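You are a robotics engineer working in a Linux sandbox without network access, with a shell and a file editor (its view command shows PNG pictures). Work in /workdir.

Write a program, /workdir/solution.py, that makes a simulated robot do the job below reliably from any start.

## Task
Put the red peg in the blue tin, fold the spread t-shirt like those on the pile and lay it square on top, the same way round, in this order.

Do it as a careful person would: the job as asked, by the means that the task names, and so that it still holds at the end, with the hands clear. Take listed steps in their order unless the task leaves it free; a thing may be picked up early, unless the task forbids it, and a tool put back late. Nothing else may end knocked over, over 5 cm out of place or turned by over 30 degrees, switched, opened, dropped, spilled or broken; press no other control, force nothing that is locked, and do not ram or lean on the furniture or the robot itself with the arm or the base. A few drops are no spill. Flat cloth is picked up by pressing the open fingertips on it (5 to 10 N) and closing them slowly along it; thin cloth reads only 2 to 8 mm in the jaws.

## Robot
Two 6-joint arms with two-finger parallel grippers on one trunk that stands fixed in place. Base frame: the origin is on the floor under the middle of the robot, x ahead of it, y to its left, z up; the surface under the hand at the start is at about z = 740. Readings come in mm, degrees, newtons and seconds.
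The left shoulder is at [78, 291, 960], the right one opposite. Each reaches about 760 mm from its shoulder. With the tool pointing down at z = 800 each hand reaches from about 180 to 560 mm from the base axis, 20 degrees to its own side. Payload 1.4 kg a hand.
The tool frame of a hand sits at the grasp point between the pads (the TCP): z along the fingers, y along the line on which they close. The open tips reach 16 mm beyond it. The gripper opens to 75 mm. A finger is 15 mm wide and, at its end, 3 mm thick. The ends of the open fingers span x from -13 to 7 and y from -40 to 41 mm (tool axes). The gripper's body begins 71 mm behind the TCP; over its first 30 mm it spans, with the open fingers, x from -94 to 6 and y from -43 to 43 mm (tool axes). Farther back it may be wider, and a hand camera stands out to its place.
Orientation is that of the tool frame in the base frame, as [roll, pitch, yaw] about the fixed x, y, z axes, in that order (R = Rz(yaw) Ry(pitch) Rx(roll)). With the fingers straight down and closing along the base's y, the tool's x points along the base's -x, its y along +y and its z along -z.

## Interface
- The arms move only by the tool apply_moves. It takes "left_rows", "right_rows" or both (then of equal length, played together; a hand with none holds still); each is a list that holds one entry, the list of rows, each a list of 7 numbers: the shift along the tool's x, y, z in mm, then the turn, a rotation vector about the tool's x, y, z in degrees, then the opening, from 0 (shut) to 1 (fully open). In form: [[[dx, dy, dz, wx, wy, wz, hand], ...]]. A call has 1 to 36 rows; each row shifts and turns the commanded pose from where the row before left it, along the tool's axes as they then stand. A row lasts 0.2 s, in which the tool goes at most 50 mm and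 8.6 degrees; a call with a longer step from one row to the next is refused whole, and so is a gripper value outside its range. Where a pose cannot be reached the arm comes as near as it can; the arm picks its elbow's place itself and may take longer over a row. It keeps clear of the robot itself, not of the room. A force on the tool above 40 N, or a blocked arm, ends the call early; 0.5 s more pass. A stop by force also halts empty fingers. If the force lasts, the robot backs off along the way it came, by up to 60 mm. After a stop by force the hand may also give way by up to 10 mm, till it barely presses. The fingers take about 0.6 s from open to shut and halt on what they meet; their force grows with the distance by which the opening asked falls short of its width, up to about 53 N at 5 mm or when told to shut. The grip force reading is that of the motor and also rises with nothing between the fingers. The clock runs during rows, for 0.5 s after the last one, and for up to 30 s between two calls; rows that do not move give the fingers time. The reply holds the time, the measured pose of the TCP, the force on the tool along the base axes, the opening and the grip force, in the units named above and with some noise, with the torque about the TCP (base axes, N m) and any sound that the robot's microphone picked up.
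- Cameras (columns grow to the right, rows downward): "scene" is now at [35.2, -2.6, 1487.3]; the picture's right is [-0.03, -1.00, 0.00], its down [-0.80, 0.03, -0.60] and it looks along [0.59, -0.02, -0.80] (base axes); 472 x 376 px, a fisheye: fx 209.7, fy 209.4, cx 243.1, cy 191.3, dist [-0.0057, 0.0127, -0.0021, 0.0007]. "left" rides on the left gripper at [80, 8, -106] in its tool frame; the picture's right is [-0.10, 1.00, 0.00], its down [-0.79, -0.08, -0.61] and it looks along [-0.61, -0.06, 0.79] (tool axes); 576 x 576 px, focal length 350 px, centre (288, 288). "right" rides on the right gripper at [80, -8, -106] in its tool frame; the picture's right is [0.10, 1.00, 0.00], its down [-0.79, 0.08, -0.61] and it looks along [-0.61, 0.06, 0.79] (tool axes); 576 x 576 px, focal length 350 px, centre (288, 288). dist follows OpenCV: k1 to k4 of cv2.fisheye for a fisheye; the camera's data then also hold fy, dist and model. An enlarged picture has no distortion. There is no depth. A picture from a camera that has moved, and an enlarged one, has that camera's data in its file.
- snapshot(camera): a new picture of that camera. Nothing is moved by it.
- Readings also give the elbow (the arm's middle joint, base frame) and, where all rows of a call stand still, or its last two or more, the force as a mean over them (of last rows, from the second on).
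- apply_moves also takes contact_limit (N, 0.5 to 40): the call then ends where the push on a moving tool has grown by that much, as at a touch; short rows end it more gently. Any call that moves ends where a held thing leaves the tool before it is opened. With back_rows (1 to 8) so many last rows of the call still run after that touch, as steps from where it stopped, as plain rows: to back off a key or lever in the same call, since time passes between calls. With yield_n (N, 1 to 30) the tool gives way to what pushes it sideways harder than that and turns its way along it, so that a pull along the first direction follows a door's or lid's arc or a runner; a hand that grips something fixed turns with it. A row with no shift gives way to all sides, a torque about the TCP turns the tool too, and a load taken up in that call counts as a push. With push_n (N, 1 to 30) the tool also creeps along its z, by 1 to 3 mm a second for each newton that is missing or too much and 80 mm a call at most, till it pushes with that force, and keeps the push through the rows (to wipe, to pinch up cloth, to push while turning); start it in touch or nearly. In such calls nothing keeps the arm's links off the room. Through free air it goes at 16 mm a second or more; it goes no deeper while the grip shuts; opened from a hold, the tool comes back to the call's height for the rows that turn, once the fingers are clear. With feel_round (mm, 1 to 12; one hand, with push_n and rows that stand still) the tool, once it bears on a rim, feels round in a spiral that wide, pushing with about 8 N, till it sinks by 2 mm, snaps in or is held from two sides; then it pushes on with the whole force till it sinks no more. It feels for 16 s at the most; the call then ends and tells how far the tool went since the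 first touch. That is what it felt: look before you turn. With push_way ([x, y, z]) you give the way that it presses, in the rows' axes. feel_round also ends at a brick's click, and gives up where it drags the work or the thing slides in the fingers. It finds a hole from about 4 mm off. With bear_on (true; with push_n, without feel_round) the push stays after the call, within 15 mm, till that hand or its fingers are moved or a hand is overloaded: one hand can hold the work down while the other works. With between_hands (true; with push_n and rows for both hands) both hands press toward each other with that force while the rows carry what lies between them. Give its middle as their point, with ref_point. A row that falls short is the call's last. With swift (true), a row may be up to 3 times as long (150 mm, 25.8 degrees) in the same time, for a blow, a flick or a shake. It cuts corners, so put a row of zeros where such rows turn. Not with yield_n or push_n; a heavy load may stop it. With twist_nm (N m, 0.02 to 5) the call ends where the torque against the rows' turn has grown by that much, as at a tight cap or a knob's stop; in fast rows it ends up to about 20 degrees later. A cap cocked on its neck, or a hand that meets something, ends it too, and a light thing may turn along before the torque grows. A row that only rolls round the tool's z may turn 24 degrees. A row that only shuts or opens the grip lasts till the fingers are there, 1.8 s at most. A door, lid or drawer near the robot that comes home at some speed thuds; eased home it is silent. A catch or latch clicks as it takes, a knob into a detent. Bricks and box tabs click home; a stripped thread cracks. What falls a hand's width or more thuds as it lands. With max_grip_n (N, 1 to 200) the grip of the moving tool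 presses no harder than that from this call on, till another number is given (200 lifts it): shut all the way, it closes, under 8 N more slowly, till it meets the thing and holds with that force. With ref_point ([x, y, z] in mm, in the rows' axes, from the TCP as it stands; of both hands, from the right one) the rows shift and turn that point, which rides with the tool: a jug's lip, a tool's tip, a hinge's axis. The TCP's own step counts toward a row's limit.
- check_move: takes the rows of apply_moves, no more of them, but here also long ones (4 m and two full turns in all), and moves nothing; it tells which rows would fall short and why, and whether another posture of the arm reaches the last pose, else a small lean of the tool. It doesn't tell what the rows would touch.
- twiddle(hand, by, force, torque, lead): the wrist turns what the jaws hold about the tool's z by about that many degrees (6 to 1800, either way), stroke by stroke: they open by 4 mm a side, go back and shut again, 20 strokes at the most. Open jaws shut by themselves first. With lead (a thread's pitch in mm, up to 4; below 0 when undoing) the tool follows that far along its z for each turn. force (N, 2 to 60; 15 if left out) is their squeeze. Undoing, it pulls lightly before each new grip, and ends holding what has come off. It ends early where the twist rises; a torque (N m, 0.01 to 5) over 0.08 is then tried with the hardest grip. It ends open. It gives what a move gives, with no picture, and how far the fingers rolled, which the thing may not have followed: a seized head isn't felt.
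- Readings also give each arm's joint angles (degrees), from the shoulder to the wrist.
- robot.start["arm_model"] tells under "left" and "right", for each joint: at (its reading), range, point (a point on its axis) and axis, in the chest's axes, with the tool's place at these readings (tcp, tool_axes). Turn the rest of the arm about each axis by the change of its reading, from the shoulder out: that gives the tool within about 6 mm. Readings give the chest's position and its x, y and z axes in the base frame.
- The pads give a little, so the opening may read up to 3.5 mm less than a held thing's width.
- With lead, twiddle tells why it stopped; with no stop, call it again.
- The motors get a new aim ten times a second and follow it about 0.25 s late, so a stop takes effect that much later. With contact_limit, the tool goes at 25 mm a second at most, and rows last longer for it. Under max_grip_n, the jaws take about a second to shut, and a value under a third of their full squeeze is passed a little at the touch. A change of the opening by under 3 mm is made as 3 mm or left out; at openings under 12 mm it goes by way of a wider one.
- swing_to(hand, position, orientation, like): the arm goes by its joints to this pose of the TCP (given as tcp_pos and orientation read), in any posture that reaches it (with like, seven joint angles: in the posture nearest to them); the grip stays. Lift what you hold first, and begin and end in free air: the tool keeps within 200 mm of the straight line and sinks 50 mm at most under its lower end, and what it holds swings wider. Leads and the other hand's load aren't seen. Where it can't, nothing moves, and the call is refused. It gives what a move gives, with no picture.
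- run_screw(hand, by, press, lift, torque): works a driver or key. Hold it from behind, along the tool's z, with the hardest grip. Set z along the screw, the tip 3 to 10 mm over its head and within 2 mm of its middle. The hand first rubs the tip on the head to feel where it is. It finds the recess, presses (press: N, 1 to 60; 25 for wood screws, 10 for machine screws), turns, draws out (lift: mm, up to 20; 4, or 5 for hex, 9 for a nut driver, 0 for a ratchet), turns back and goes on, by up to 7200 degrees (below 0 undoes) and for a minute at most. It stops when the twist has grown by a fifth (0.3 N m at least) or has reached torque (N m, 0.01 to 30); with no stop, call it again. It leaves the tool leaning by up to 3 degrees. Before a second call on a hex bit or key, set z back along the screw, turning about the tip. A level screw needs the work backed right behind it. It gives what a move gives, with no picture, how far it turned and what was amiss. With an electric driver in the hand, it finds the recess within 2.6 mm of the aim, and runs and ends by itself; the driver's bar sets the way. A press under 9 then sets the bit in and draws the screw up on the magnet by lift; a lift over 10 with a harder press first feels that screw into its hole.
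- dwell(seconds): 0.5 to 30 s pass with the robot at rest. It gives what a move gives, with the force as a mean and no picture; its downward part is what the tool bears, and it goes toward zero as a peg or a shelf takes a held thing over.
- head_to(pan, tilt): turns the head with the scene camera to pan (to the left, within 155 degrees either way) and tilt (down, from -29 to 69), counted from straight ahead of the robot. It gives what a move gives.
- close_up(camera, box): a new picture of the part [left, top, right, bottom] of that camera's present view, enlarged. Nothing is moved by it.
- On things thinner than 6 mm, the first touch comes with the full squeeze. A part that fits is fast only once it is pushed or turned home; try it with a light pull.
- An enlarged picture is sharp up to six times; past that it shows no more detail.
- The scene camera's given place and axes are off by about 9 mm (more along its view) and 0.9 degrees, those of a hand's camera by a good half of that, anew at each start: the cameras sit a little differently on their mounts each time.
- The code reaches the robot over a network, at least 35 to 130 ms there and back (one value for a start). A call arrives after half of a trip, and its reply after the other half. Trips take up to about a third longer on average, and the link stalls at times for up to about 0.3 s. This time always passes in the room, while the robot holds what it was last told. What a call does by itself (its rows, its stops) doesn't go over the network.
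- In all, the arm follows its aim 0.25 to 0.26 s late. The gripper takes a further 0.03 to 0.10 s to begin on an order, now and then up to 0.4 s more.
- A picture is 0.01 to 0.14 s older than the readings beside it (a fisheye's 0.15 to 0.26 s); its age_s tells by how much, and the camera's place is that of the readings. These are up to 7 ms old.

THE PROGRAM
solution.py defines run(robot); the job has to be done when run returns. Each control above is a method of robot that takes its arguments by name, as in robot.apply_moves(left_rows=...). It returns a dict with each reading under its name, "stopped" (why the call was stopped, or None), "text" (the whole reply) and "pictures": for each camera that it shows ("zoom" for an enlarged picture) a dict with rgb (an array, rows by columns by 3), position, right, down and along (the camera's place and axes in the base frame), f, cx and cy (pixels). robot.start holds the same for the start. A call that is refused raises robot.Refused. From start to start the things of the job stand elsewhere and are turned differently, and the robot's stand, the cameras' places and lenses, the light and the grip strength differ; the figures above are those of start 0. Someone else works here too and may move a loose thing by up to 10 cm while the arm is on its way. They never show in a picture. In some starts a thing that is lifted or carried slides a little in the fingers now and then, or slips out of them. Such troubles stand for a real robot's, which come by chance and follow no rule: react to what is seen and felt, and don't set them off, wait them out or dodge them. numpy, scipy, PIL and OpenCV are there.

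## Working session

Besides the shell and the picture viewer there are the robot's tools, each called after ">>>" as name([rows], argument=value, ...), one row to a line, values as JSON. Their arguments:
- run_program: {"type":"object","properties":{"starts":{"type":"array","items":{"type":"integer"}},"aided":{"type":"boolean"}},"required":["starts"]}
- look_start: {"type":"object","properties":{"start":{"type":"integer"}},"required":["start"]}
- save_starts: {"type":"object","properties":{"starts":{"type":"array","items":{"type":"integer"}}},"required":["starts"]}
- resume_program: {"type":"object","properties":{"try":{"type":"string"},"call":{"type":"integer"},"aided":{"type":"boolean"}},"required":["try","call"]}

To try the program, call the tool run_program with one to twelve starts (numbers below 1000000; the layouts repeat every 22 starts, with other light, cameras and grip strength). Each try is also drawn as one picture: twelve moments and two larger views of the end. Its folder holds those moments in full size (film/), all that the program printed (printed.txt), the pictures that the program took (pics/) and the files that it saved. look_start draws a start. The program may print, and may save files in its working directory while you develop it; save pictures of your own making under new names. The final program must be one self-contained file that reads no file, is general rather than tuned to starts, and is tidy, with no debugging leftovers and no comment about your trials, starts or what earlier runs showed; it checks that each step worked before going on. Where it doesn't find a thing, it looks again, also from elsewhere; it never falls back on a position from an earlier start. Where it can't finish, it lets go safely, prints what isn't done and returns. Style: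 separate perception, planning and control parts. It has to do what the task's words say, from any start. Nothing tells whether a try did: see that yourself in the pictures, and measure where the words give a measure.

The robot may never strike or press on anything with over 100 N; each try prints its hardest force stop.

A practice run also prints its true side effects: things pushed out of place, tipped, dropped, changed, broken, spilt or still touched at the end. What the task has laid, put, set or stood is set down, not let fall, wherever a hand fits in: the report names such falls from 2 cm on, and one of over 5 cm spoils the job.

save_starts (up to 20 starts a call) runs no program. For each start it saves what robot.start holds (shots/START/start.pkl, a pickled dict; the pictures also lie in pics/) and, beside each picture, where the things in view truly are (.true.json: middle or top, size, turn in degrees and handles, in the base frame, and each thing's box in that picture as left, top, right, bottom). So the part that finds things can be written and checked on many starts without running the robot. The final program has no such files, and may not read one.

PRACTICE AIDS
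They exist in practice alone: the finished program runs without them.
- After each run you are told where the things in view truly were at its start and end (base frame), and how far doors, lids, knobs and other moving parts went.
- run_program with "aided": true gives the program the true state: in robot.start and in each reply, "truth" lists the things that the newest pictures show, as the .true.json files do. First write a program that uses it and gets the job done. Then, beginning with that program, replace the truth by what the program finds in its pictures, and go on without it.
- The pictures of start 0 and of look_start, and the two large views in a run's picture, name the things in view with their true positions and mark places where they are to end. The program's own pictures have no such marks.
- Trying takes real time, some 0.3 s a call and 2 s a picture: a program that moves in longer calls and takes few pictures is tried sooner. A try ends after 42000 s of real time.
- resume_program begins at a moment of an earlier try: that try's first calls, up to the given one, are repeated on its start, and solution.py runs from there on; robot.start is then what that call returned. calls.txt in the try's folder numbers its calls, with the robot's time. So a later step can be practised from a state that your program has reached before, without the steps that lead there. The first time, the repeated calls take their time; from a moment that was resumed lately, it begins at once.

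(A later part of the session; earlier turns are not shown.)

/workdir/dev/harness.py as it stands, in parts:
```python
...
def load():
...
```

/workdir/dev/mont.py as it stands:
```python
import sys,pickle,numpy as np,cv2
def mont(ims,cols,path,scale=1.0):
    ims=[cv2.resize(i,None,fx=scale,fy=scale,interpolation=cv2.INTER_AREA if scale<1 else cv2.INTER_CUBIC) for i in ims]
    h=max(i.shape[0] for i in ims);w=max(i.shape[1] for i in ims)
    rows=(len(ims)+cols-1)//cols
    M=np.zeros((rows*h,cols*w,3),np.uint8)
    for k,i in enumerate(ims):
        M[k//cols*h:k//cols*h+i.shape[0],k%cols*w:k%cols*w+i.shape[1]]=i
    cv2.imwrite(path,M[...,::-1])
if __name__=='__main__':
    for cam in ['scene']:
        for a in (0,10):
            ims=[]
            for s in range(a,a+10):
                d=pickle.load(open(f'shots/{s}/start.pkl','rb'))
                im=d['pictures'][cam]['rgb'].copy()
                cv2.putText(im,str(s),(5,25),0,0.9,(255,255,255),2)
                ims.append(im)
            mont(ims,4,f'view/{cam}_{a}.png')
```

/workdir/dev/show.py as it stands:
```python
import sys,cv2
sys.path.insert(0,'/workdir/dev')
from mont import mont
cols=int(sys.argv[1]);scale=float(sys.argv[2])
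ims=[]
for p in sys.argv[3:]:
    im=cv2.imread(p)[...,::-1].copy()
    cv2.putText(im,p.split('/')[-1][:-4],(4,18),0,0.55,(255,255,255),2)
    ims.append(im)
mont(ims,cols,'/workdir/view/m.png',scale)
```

>>> run_program(starts=[0,1,4,9,11], aided=true)

```text
start 0: the program ran to its end; ended at 323 s after 197 calls; force stops 1, the hardest at 40 N; side effects: shirt pile was pushed out of place; picture: runs/017_start0/film.png
truly, at the start (base frame, mm): red peg middle [444.0, 122.0, 748.0], turned 6.0 degrees; blue tin inside top [420.0, 232.0, 744.0], turned -24.0 degrees; yellow t-shirt middle [501.0, -139.0, 742.0], its own corners (two of the hem, then the upper outer ends) [[253.0, 2.0, 742.0], [288.0, -329.0, 742.0], [642.0, -378.0, 743.0], [589.0, 124.0, 743.0]], the middle of its top edge [703.0, -118.0, 742.0], 100% lying open; blue tin middle [420.0, 232.0, 763.0], turned -114.0 degrees
truly, at the end (base frame, mm): red peg middle [420.0, 231.0, 752.0], turned -8.0 degrees; blue tin inside top [420.0, 232.0, 744.0], turned -24.0 degrees; yellow t-shirt middle [400.0, -459.0, 796.0], its own corners (two of the hem, then the upper outer ends) [[498.0, -435.0, 783.0], [479.0, -468.0, 783.0], [423.0, -416.0, 783.0], [417.0, -505.0, 800.0]], the middle of its top edge [514.0, -456.0, 783.0], 26% lying open; folded yellow t-shirt middle [415.0, -469.0, 771.0], turned -91.0 degrees; folded yellow t-shirt middle [425.0, -474.0, 750.0], turned -92.0 degrees; blue tin middle [420.0, 232.0, 763.0], turned -114.0 degrees
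FAILED Trouble('a move ended early: stopped in row 4 (right hand): the force on the tool passed its limit at 40 N (the readings are from after the stop); the commanded pose is now the measured one')

start 1: the program ran to its end; ended at 321 s after 200 calls; force stops 1, the hardest at 40 N; side effects: shirt pile was pushed out of place; picture: runs/017_start1/film.png
truly, at the start (base frame, mm): red peg middle [498.0, 79.0, 748.0], turned -12.0 degrees; blue tin inside top [555.0, 174.0, 744.0], turned -8.0 degrees; yellow t-shirt middle [501.0, -189.0, 742.0], its own corners (two of the hem, then the upper outer ends) [[253.0, -48.0, 742.0], [288.0, -379.0, 742.0], [642.0, -428.0, 743.0], [589.0, 74.0, 743.0]], the middle of its top edge [703.0, -168.0, 742.0], 100% lying open; blue tin middle [555.0, 174.0, 763.0], turned -98.0 degrees; folded yellow t-shirt middle [471.0, -564.0, 771.0], turned -74.0 degrees
truly, at the end (base frame, mm): red peg middle [553.0, 174.0, 752.0], turned -18.0 degrees; blue tin inside top [554.0, 174.0, 744.0], turned -9.0 degrees; yellow t-shirt middle [421.0, -422.0, 795.0], its own corners (two of the hem, then the upper outer ends) [[513.0, -372.0, 783.0], [453.0, -400.0, 791.0], [451.0, -396.0, 782.0], [444.0, -451.0, 801.0]], the middle of its top edge [532.0, -380.0, 786.0], 31% lying open; folded yellow t-shirt middle [434.0, -412.0, 771.0], turned -80.0 degrees; folded yellow t-shirt middle [446.0, -406.0, 750.0], turned -82.0 degrees; blue tin middle [554.0, 174.0, 763.0], turned -99.0 degrees; medium clay pot middle [360.0, 710.0, 1141.0], turned 0.0 degrees
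FAILED Trouble('a move ended early: stopped in row 16 (right hand): the force on the tool passed its limit at 40 N (the readings are from after the stop); the commanded pose is now the measured one')

start 4: the program ran to its end; ended at 346 s after 217 calls; force stops 0; side effects: none; picture: runs/017_start4/film.png
truly, at the start (base frame, mm): red peg middle [450.0, 71.0, 748.0], turned -23.0 degrees; yellow t-shirt middle [551.0, -189.0, 742.0], its own corners (two of the hem, then the upper outer ends) [[303.0, -48.0, 742.0], [338.0, -379.0, 742.0], [692.0, -428.0, 743.0], [639.0, 74.0, 743.0]], the middle of its top edge [753.0, -168.0, 742.0], 100% lying open; blue tin middle [514.0, 177.0, 763.0], turned -100.0 degrees; folded yellow t-shirt middle [475.0, -556.0, 771.0], turned -94.0 degrees; folded yellow t-shirt middle [485.0, -568.0, 750.0], turned -96.0 degrees
truly, at the end (base frame, mm): red peg middle [514.0, 176.0, 752.0], turned -15.0 degrees; blue tin inside top [514.0, 177.0, 744.0], turned -10.0 degrees; yellow t-shirt middle [463.0, -549.0, 796.0], its own corners (two of the hem, then the upper outer ends) [[578.0, -537.0, 783.0], [568.0, -568.0, 783.0], [501.0, -530.0, 783.0], [471.0, -587.0, 801.0]], the middle of its top edge [566.0, -550.0, 794.0], 26% lying open; blue tin middle [514.0, 177.0, 763.0], turned -100.0 degrees; folded yellow t-shirt middle [474.0, -550.0, 771.0], turned -96.0 degrees; folded yellow t-shirt middle [484.0, -560.0, 750.0], turned -98.0 degrees; medium clay pot middle [410.0, 710.0, 1141.0], turned 0.0 degrees

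start 9: the program ran to its end; ended at 271 s after 174 calls; force stops 0; side effects: shirt pile was pushed out of place; shirt is still touched; picture: runs/017_start9/film.png
truly, at the start (base frame, mm): red peg middle [550.0, 253.0, 748.0], turned 13.0 degrees; blue tin inside top [340.0, 268.0, 744.0], turned -1.0 degrees; yellow t-shirt middle [501.0, -39.0, 742.0], its own corners (two of the hem, then the upper outer ends) [[253.0, 102.0, 742.0], [288.0, -229.0, 742.0], [642.0, -278.0, 743.0], [589.0, 224.0, 743.0]], the middle of its top edge [703.0, -18.0, 742.0], 100% lying open; blue tin middle [340.0, 268.0, 763.0], turned -91.0 degrees; folded yellow t-shirt middle [407.0, -396.0, 771.0], turned -77.0 degrees; folded yellow t-shirt middle [420.0, -395.0, 750.0], turned -80.0 degrees
truly, at the end (base frame, mm): red peg middle [341.0, 269.0, 752.0], turned -7.0 degrees; blue tin inside top [340.0, 268.0, 744.0], turned -1.0 degrees; yellow t-shirt middle [388.0, -261.0, 797.0], its own corners (two of the hem, then the upper outer ends) [[486.0, -292.0, 790.0], [477.0, -297.0, 783.0], [445.0, -236.0, 782.0], [360.0, -310.0, 804.0]], the middle of its top edge [486.0, -311.0, 791.0], 25% lying open; folded yellow t-shirt middle [384.0, -268.0, 771.0], turned -123.0 degrees; folded yellow t-shirt middle [388.0, -276.0, 750.0], turned -123.0 degrees; blue tin middle [340.0, 268.0, 763.0], turned -91.0 degrees
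FAILED Trouble('the right hand cannot reach where it should go')

start 11: the program ran to its end; ended at 352 s after 204 calls; force stops 0; side effects: none; picture: runs/017_start11/film.png
truly, at the start (base frame, mm): red peg middle [443.0, -4.0, 748.0], turned 4.0 degrees; blue tin inside top [513.0, 126.0, 744.0], turned -59.0 degrees; yellow t-shirt middle [551.0, -239.0, 742.0], its own corners (two of the hem, then the upper outer ends) [[303.0, -98.0, 742.0], [338.0, -429.0, 742.0], [692.0, -478.0, 743.0], [639.0, 24.0, 743.0]], the middle of its top edge [753.0, -218.0, 742.0], 100% lying open; blue tin middle [513.0, 126.0, 763.0], turned -149.0 degrees; folded yellow t-shirt middle [469.0, -583.0, 771.0], turned -112.0 degrees
truly, at the end (base frame, mm): red peg middle [514.0, 127.0, 752.0], turned -22.0 degrees; blue tin inside top [513.0, 126.0, 744.0], turned -59.0 degrees; yellow t-shirt middle [463.0, -575.0, 797.0], its own corners (two of the hem, then the upper outer ends) [[584.0, -578.0, 786.0], [557.0, -613.0, 783.0], [511.0, -538.0, 783.0], [457.0, -633.0, 799.0]], the middle of its top edge [565.0, -609.0, 792.0], 25% lying open; medium clay pot middle [410.0, 660.0, 1141.0], turned 0.0 degrees; blue tin middle [513.0, 126.0, 763.0], turned -149.0 degrees; folded yellow t-shirt middle [472.0, -584.0, 771.0], turned -112.0 degrees; folded yellow t-shirt middle [478.0, -588.0, 750.0], turned -114.0 degrees
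```

```bash
cd /workdir; for s in 0 1 4 9 11; do cp runs/017_start$s/packet.png view/p$s.png; cp runs/017_start$s/piece.png view/d$s.png; done; python3 dev/show.py 5 1.1 view/p0.png view/p1.png view/p4.png view/p9.png view/p11.png; for s in 0 4; do echo == $s; sed -n '/checkpoint foldhalf/,$p' runs/017_start$s/log.txt | grep -v "^ \|Traceback\|motif\|pile off" | cut -c1-250; done
```

```text
== 0
t=196.2 w=1368 checkpoint foldhalf
t=196.2 w=1369 truth ((411.0 -518.0 771.0 -4.0) (421.0 -530.0 750.0 -6.0))
t=208.5 w=1410 stroke 1 (-55.7 150.0 -0.19) did (-43.4 147.0 -0.41) at 14.0 91.5 ((406.0 -365.0 771.0 -26.0) (411.0 -371.0 750.0 -29.0))
t=219.2 w=1445 stroke 1 (-30.3 67.3 0.04) did (-26.3 58.9 0.07) at 51.6 98.1 ((407.0 -300.0 771.0 -22.0) (414.0 -305.0 750.0 -25.0))
t=231.9 w=1480 stroke -1 (-21.8 -48.4 -0.00) did (-10.4 -34.7 0.03) at 41.4 91.5 ((384.0 -329.0 771.0 -20.0) (391.0 -335.0 750.0 -23.0))
t=242.2 w=1514 stroke 1 (-37.0 82.3 -0.04) did (-32.0 85.2 -0.04) at 34.3 89.2 ((385.0 -238.0 771.0 -23.0) (392.0 -242.0 750.0 -25.0))
t=243.5 w=1517 checkpoint fetchpile
t=243.5 w=1519 doubled ([473.1 119.1] -89.5) 229.0 (68.0 0.00 67.0)
t=257.1 w=1568 hover {l:[ 1.4 -1.2  3.1] r:[-0.6  0.9  3.6]}
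t=258.6 w=1585 pressed {l:([ 1.8 -1.2 12. ] 7.9) r:([ 0.   3.9 12.2] 6.3)}
t=261.6 w=1649 pinched {l:([-0.5 -3.1 -2.4] 3.2) r:([ 0.6  4.8 -1.1] 4.7)}
t=269.1 w=1805 carried {l:([ 1.5  0.6 -4.3] 2.90) r:([-5.5  0.4 -5.8] 4.1)}
t=272.6 w=1897 carried {l:([  3.4  11.7 -15.7] 2.90) r:([-8.9  1.5 -5.4] 4.0)}
t=275.6 w=2024 carried {l:([ 4.9 -1.5  1.9] 2.90) r:([-6.1 -3.1  2.3] 4.0)}
t=288.9 w=2261 print [ 350.3 -229.5  787.7] [ 338.7 -222.1  813.2] 0.93 -1.00
t=288.9 w=2261 packet print off [ 2.3 12.9] 1.50 37.6
t=290.1 w=2264 checkpoint foldsides
t=304.5 w=2379 stroke -1 (42.8 -150.0 0.19) did (36.1 -129.1 0.40) at -46.4 78.1 ((403.0 -371.0 771.0 0.00) (414.0 -376.0 750.0 -2.00))
t=317.0 w=2537 stroke -1 (5.3 -94.7 -0.04) did (10.8 -96.5 -0.03) at 0.81 63.1 ((415.0 -469.0 771.0 -1.00) (425.0 -474.0 750.0 -2.00))
prog.Trouble: a move ended early: stopped in row 4 (right hand): the force on the tool passed its limit at 40 N (the readings are from after the stop); the commanded pose is now the measured one

== 4
t=187.4 w=1094 checkpoint foldhalf
t=187.4 w=1096 truth ((475.0 -556.0 771.0 -4.0) (485.0 -568.0 750.0 -6.0))
t=200.3 w=1148 stroke 1 (-59.1 150.0 -0.12) did (-41.6 142.6 -0.40) at 23.6 91.9 ((471.0 -407.0 771.0 -27.0) (476.0 -411.0 750.0 -29.0))
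t=211.7 w=1189 stroke 1 (-28.6 63.5 0.12) did (-26.6 54.8 0.20) at 71.8 96.4 ((467.0 -346.0 771.0 -15.0) (474.0 -354.0 750.0 -18.0))
t=225.5 w=1236 stroke -1 (-25.5 -56.6 -0.00) did (-14.8 -48.0 0.05) at 42.7 91.9 ((441.0 -389.0 771.0 -12.0) (449.0 -399.0 750.0 -15.0))
t=236.1 w=1262 stroke 1 (-29.1 64.6 -0.04) did (-21.3 67.9 -0.05) at 32.0 86.7 ((436.0 -318.0 771.0 -15.0) (443.0 -325.0 750.0 -18.0))
t=249.0 w=1292 stroke -1 (-11.4 -25.3 -0.00) did (-5.2 -22.2 -0.02) at 44.4 83.9 ((425.0 -339.0 771.0 -17.0) (432.0 -345.0 750.0 -19.0))
t=260.1 w=1324 stroke 1 (-23.0 52.8 0.01) did (-20.3 52.2 0.04) at 43.1 90.4 ((420.0 -282.0 771.0 -15.0) (427.0 -289.0 750.0 -17.0))
t=261.4 w=1328 checkpoint fetchpile
t=261.4 w=1329 doubled ([474.8  91.3] -89.5) 218.2 (58.0 0.00 56.0)
t=272.3 w=1371 hover {l:[ 0.1  0.1 -3.2] r:[-1.   1.   1.4]}
t=273.5 w=1394 pressed {l:([-0.2 -3.4 14.1] 7.6) r:([-0.7  2.7 14.8] 5.8)}
t=276.6 w=1476 pinched {l:([-2.7 -2.9 -3.3] 3.2) r:([-1.9  2.9 -0.7] 4.0)}
t=285.1 w=1640 carried {l:([ 4.4  0.3 -9.9] 2.80) r:([-5.8 -1.6 -4.4] 3.7)}
t=288.5 w=1702 carried {l:([  2.4   3.7 -15.2] 2.80) r:([-8.3 -0.9 -5.2] 3.6)}
t=291.5 w=1787 carried {l:([ 0.1 -7.   6.7] 2.60) r:([-8.3 -5.6 -1.6] 3.6)}
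t=305.3 w=1874 print [ 378.1 -266.7  788. ] [ 366.9 -258.8  810.2] 0.92 -1.00
t=305.3 w=1874 packet print off [1.2 5.6] 3.0 34.2
t=306.4 w=1878 checkpoint foldsides
t=320.5 w=2041 stroke -1 (45.9 -150.0 0.10) did (34.8 -140.1 0.41) at -38.8 80.6 ((458.0 -415.0 771.0 10.0) (470.0 -410.0 750.0 8.0))
t=333.1 w=2198 stroke -1 (2.73 -88.6 -0.15) did (1.67 -97.2 -0.14) at 22.9 66.1 ((474.0 -513.0 771.0 1.00) (484.0 -515.0 750.0 -1.00))
t=344.9 w=2266 stroke -1 (0.98 -39.3 -0.09) did (1.70 -35.8 -0.12) at 32.5 74.7 ((474.0 -550.0 771.0 -6.0) (484.0 -560.0 750.0 -8.0))
t=346.2 w=2269 checkpoint returnpilecp: cannot stat 'runs/017_start9/packet.png': No such file or directory
[ WARN:0@0.018] global loadsave.cpp:275 findDecoder imread_('view/p9.png'): can't open/read file: check file path/integrity
Traceback (most recent call last):
  File "/workdir/dev/show.py", line 7, in <module>
    im=cv2.imread(p)[...,::-1].copy()
       ~~~~~~~~~~~~~^^^^^^^^^^
TypeError: 'NoneType' object is not subscriptable
```

View /workdir/view/m.png

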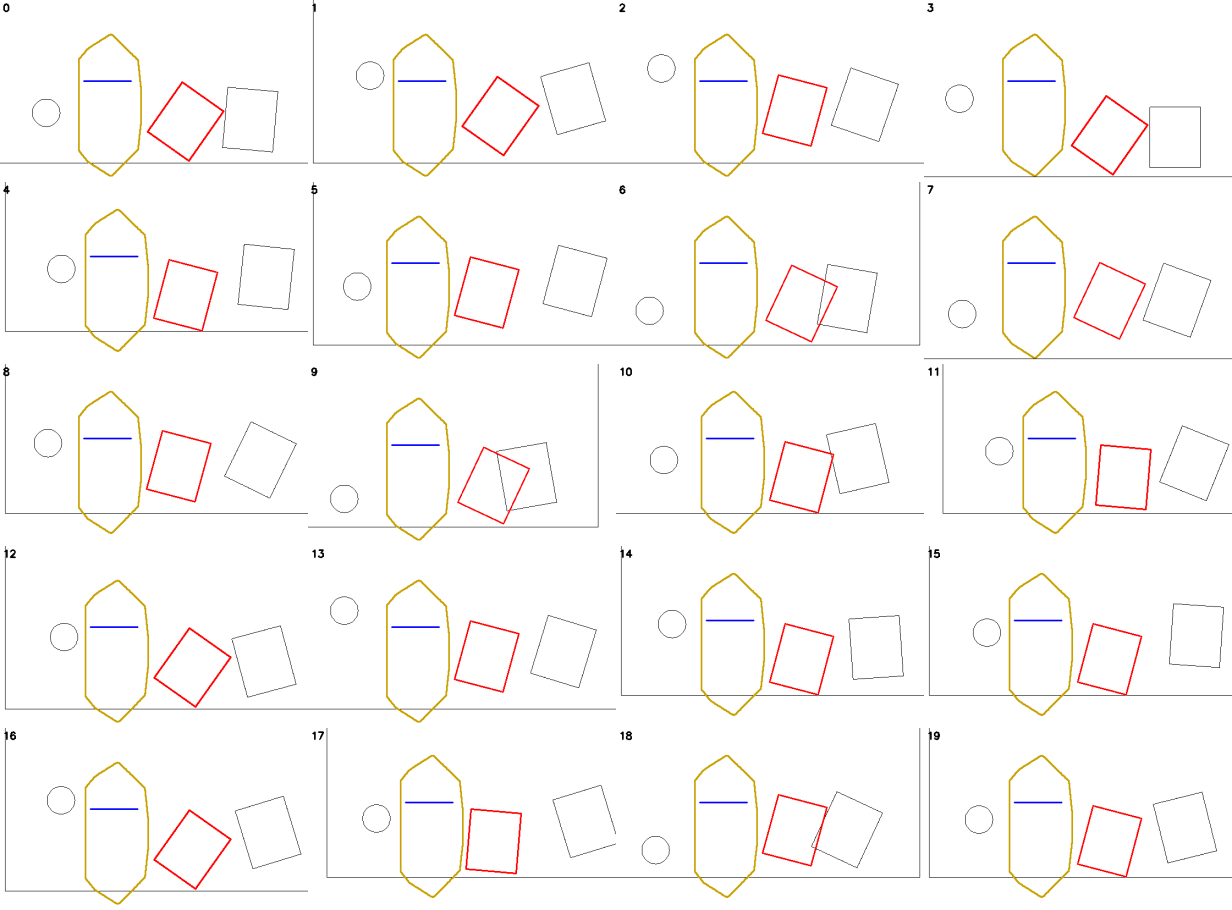

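```bash
cd /workdir; for s in 0 1 4 11; do f=$(ls runs/017_start$s/pics/*_right.png | tail -1); python3 -c "
import cv2;im=cv2.imread('$f');cv2.imwrite('view/h$s.png',cv2.resize(im[:440,100:476],(320,374)))"; done; python3 dev/show.py 4 1.1 view/p0.png view/p1.png view/p4.png view/p11.png view/h0.png view/h1.png view/h4.png view/h11.png
```

```text
(no output)
```

View /workdir/view/m.png

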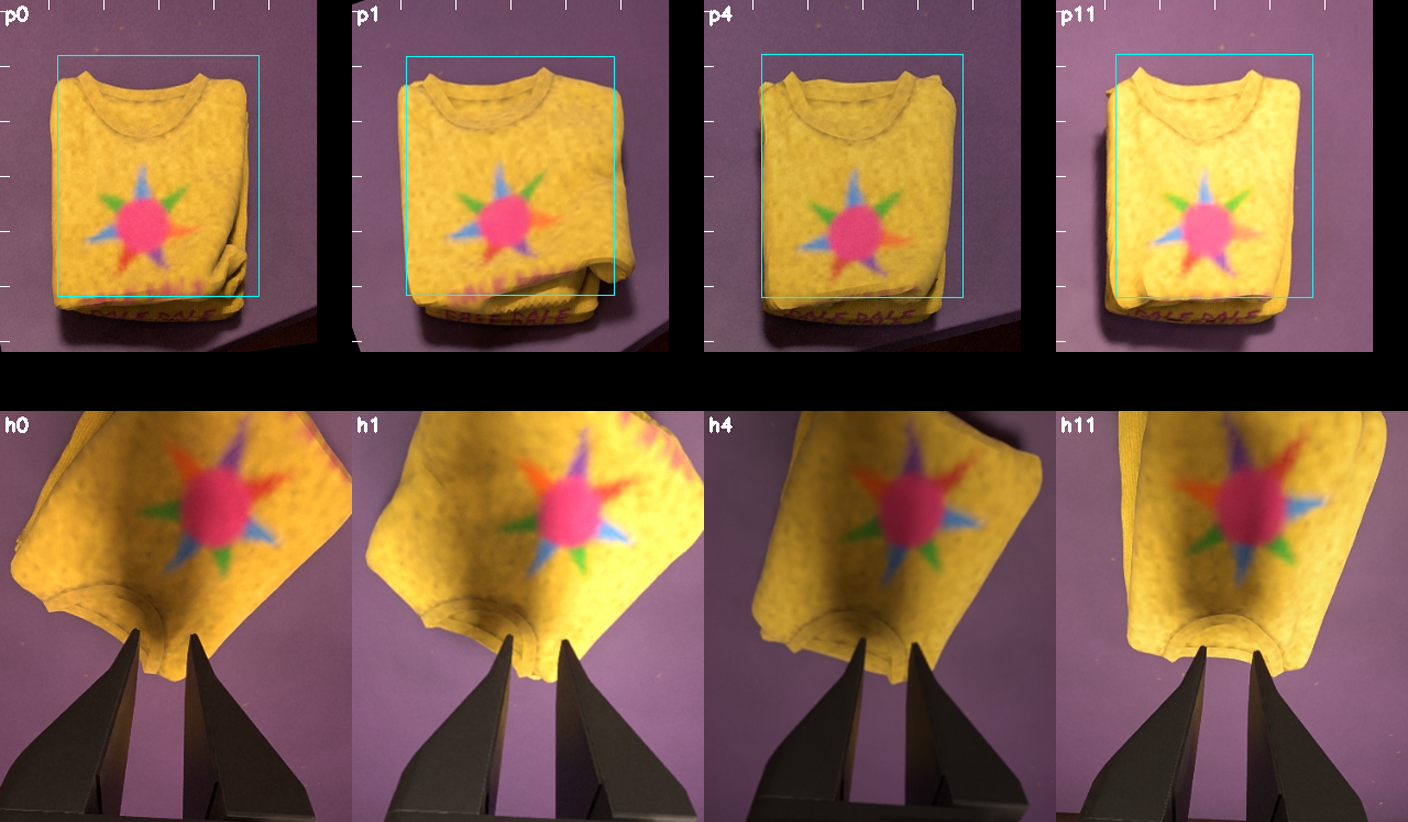

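```bash
cd /workdir; ls runs/017_start4/film; for s in 1 9 11; do echo == $s; sed -n '/checkpoint foldhalf/,$p' runs/017_start$s/log.txt | grep -v "^ \|Traceback\|motif\|pile off\|hover\|pressed\|checkp" | cut -c1-200; done; tail -3 runs/017_start0/calls.log | cut -c1-200;  tail -3 runs/017_start1/calls.log | cut -c1-200; python3 - <<'E'
import cv2
im=cv2.imread('/workdir/runs/017_start4/film.png');print(im.shape)
E
```

```text
00_0s.png
01_22s.png
02_44s.png
03_64s.png
04_92s.png
05_124s.png
06_168s.png
07_200s.png
08_226s.png
09_249s.png
10_311s.png
11_346s.png
== 1
t=191.7 w=1185 truth ((471.0 -564.0 771.0 16.0) (484.0 -563.0 750.0 13.0))
t=204.8 w=1237 stroke 1 (-59.6 150.0 -0.55) did (-30.6 104.0 -0.96) at -19.5 94.7 ((458.0 -454.0 771.0 -38.0) (459.0 -462.0 750.0 -40.0))
t=215.7 w=1269 stroke 1 (-27.8 61.7 0.03) did (-25.9 68.2 0.13) at 51.0 80.9 ((476.0 -382.0 771.0 -31.0) (479.0 -387.0 750.0 -32.0))
t=230.0 w=1306 stroke -1 (-40.5 -90.0 -0.03) did (-26.5 -79.4 0.06) at 48.2 94.7 ((413.0 -439.0 771.0 -28.0) (417.0 -444.0 750.0 -29.0))
t=240.2 w=1341 stroke 1 (-34.3 76.2 -0.09) did (-27.2 79.4 -0.11) at 24.9 86.1 ((430.0 -357.0 771.0 -34.0) (434.0 -361.0 750.0 -35.0))
t=253.3 w=1379 stroke -1 (-20.6 -45.7 -0.01) did (-12.5 -42.7 -0.01) at 45.6 85.7 ((395.0 -385.0 771.0 -35.0) (398.0 -391.0 750.0 -36.0))
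t=263.6 w=1417 stroke 1 (-35.2 78.2 -0.01) did (-31.6 74.2 0.01) at 40.3 90.1 ((412.0 -306.0 771.0 -34.0) (416.0 -310.0 750.0 -35.0))
t=265.1 w=1422 doubled ([464.5  90.8] -90.0) 215.3 (57.0 0.00 54.0)
t=282.6 w=1594 pinched {l:([-0.1 -2.6 -1.3] 4.1) r:([-1.9  1.3 -0.5] 3.8)}
t=290.2 w=1851 carried {l:([ 2.3 -3.8 -3.1] 3.6) r:([-3.9 -0.6 -6.8] 3.8)}
t=293.8 w=1966 carried {l:([ 3.4 -4.  -5.3] 3.6) r:([-1.3  4.  -1.8] 3.6)}
t=297.1 w=2226 carried {l:([ 2.2 -1.9  1.7] 3.6) r:([-3.7  1.1 -2.3] 3.6)}
t=310.8 w=2311 print [ 372.2 -287.1  792.6] [ 362.7 -279.8  811.4] 0.87 -2.50
t=310.8 w=2311 packet print off [12.8  4.4] 7.0 30.8
prog.Trouble: a move ended early: stopped in row 16 (right hand): the force on the tool passed its limit at 40 N (the readings are from after the stop); the commanded pose is now the measured one

== 9
t=192.6 w=1250 truth ((407.0 -396.0 771.0 13.0) (420.0 -395.0 750.0 10.0))
t=203.4 w=1283 stroke 1 (-35.9 84.4 -0.53) did (-12.4 61.5 -0.71) at -58.3 92.6 ((402.0 -334.0 771.0 -27.0) (405.0 -344.0 750.0 -27.0))
t=213.4 w=1314 stroke 1 (-22.9 50.9 -0.10) did (-13.4 64.1 -0.16) at 10.7 82.1 ((423.0 -273.0 771.0 -36.0) (424.0 -284.0 750.0 -37.0))
t=227.1 w=1354 stroke -1 (-32.7 -72.8 0.04) did (-18.1 -64.8 0.09) at 32.8 92.6 ((373.0 -316.0 771.0 -31.0) (377.0 -325.0 750.0 -32.0))
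t=236.3 w=1383 stroke 1 (-22.0 48.9 -0.03) did (-15.8 47.3 -0.02) at 31.3 96.6 ((384.0 -268.0 771.0 -33.0) (388.0 -276.0 750.0 -33.0))
t=237.6 w=1388 doubled ([467.8 110.7] -87.0) 219.2 (68.0 0.00 58.0)
t=257.0 w=1568 pinched {l:([-2.9 -2.1 -0.5] 2.10) r:([-3.7  4.3  4. ] 3.9)}
t=264.2 w=1699 carried {l:([ 3.   1.7 -5. ] 2.10) r:([-0.7 -1.7 -6.6] 3.6)}
t=268.0 w=1786 carried {l:([ 1.9 -0.3 -7.2] 2.10) r:([ 0.3  0.8 -3.1] 3.6)}
t=271.1 w=1862 carried {l:([3.6 0.2 1.4] 2.10) r:([-3.7 -0.1 -2.6] 3.6)}
prog.Trouble: the right hand cannot reach where it should go

== 11
t=208.1 w=1316 truth ((469.0 -583.0 771.0 -22.0) (474.0 -590.0 750.0 -25.0))
t=223.1 w=1363 stroke 1 (-55.4 150.0 0.17) did (-48.5 149.2 0.24) at 50.7 89.6 ((462.0 -426.0 771.0 -9.0) (471.0 -438.0 750.0 -12.0))
t=235.4 w=1405 stroke 1 (-25.6 77.2 0.04) did (-18.9 78.6 0.08) at 37.4 86.8 ((453.0 -347.0 771.0 -5.0) (462.0 -356.0 750.0 -7.0))
t=246.5 w=1439 stroke 1 (-17.9 41.1 -0.02) did (-12.6 40.9 -0.01) at 30.2 87.6 ((443.0 -304.0 771.0 -5.0) (453.0 -313.0 750.0 -7.0))
t=248.2 w=1445 doubled ([473.1  40. ] -88.5) 219.9 (65.0 0.00 58.0)
t=267.4 w=1598 pinched {l:([ 2.7 -1.8  0.6] 2.10) r:([-0.   2.1 -0.9] 4.1)}
t=276.3 w=1777 carried {l:([ 5.7  3.2 -8.3] 2.10) r:([-2.9 -1.5 -7.9] 3.8)}
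t=280.5 w=1880 carried {l:([  2.    3.7 -12.1] 2.10) r:([-6.8  2.1 -7.1] 3.7)}
t=283.9 w=2020 carried {l:([ 1.6 -5.3  7.7] 2.10) r:([-5.6 -2.5 -1.1] 3.7)}
t=298.3 w=2255 print [ 401.6 -300.3  786.9] [ 388.2 -289.2  813.5] 0.80 -0.50
t=298.3 w=2255 packet print off [2.8 8.2] 1.00 38.5
t=314.4 w=2349 stroke -1 (49.2 -150.0 -0.18) did (38.6 -129.5 -0.21) at -10.4 89.6 ((459.0 -439.0 771.0 -17.0) (467.0 -445.0 750.0 -19.0))
t=327.2 w=2469 stroke -1 (35.9 -86.6 -0.07) did (33.6 -83.6 -0.04) at -23.8 74.6 ((469.0 -528.0 771.0 -19.0) (476.0 -533.0 750.0 -21.0))
t=339.4 w=2558 stroke -1 (19.5 -50.5 -0.07) did (19.2 -55.0 -0.03) at -11.5 71.0 ((470.0 -586.0 771.0 -21.0) (477.0 -590.0 750.0 -23.0))
t=350.3 w=2595 stroke 1 (-0.87 4.0 -0.03) did (2.14 3.4 -0.02) at -85.8 87.3 ((472.0 -584.0 771.0 -22.0) (478.0 -588.0 750.0 -24.0))
apply_moves t=320.2 dt=3.2 real=7 rows=[12] right joints allow a turn about the tool's z of: [110.0, -130.0]
apply_moves t=321.6 dt=1.4 real=3 rows=[4] right joints allow a turn about the tool's z of: [110.0, -130.0]
apply_moves t=322.9 dt=1.3 real=8 rows=[10] right joints allow a turn about the tool's z of: [120.0, -120.0] | stops so far: 1, the hardest at 40 N | stopped in row 4 (right hand): the force on the to
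apply_moves t=316.0 dt=4.0 real=9 rows=[16] right joints allow a turn about the tool's z of: [50.0, -190.0]
apply_moves t=317.4 dt=1.4 real=4 rows=[4] right joints allow a turn about the tool's z of: [50.0, -180.0]
apply_moves t=321.1 dt=3.7 real=104 rows=[19] right joints allow a turn about the tool's z of: [100.0, -140.0] | stops so far: 1, the hardest at 40 N | stopped in row 16 (right hand): the force on the
(1000, 1280, 3)
```

View /workdir/runs/017_start4/film.png

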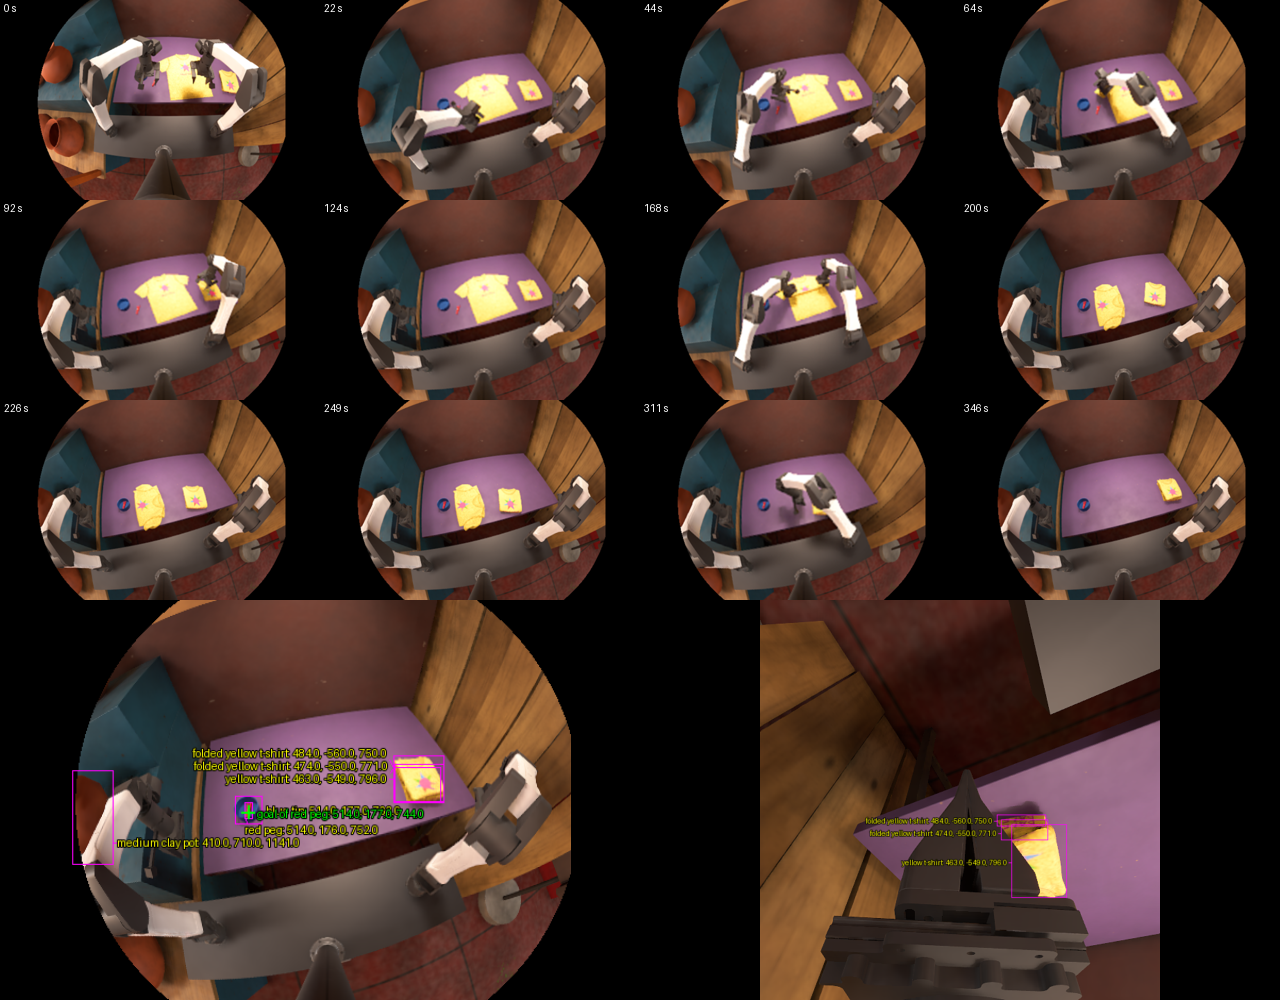

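```bash
cd /workdir; ls runs/017_start4/pics | tail -8 | tr '\n' ' '; tail -2 runs/017_start0/calls.txt | cut -c1-600; python3 - <<'E'
import json
for t in json.load(open('/workdir/shots/4/pics/000_scene.true.json'))['things']:
    if 'shirt' in t['name']: print(t)
E
python3 dev/show.py 3 0.9 runs/017_start0/film/11_*.png runs/017_start1/film/11_*.png runs/017_start4/peek03.png runs/017_start4/peek04.png runs/017_start4/peek05.png runs/017_start4/final.png; ls runs/017_start4/*.png
```

```text
238_scene.json 238_scene.png 244_zoom.json 244_zoom.png 245_scene.json 245_scene.png 246_zoom.json 246_zoom.png 196 321.6 s apply_moves
197 322.9 s apply_moves
{'name': 'yellow t-shirt', 'centre': [551.0, -189.0, 742.0], 'corners': [[639.0, 74.0, 743.0], [303.0, -48.0, 742.0], [338.0, -379.0, 742.0], [692.0, -428.0, 743.0]], 'top_z': 748.0, 'own_corners': [[303.0, -48.0, 742.0], [338.0, -379.0, 742.0], [692.0, -428.0, 743.0], [639.0, 74.0, 743.0]], 'lies_open': 1.0, 'neck': [753.0, -168.0, 742.0], 'box': [233, 100, 336, 189]}
{'name': 'folded yellow t-shirt', 'centre': [475.0, -556.0, 771.0], 'size': [189.0, 229.0, 21.0], 'yaw': -94.0, 'tilt': 0, 'foot_top_z': [761.0, 782.0], 'box': [346, 131, 385, 175]}
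{'name': 'folded yellow t-shirt', 'centre': [485.0, -568.0, 750.0], 'size': [189.0, 229.0, 21.0], 'yaw': -96.0, 'tilt': 0, 'foot_top_z': [738.0, 762.0], 'box': [347, 135, 380, 177]}
runs/017_start4/film.png
runs/017_start4/final.png
runs/017_start4/packet.png
runs/017_start4/peek01.png
runs/017_start4/peek02.png
runs/017_start4/peek05.png
runs/017_start4/peek06.png
runs/017_start4/peek07.png
runs/017_start4/piece.png
runs/017_start4/pile.png[ WARN:0@0.023] global loadsave.cpp:275 findDecoder imread_('runs/017_start4/peek03.png'): can't open/read file: check file path/integrity
Traceback (most recent call last):
  File "/workdir/dev/show.py", line 7, in <module>
    im=cv2.imread(p)[...,::-1].copy()
       ~~~~~~~~~~~~~^^^^^^^^^^
TypeError: 'NoneType' object is not subscriptable
```

View /workdir/view/m.png

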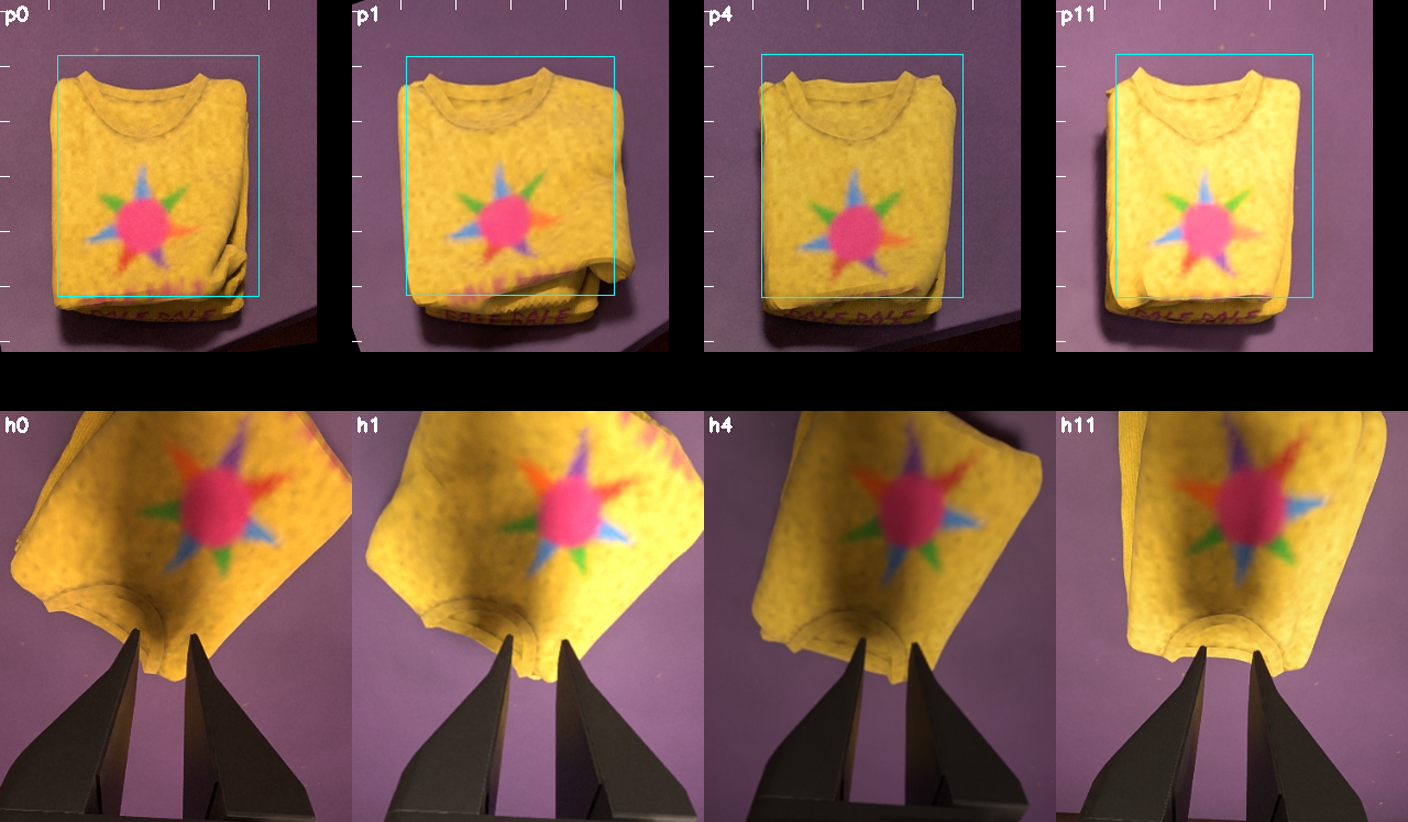

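```bash
cd /workdir; sed -i 's/^for p in sys.argv\[3:\]:/import os\nfor p in filter(os.path.exists,sys.argv[3:]):/' dev/show.py; python3 dev/show.py 3 0.85 runs/017_start0/film/11_*.png runs/017_start1/film/11_*.png runs/017_start4/final.png runs/017_start4/peek05.png runs/017_start4/peek06.png runs/017_start4/peek07.png
```

```text
(no output)
```

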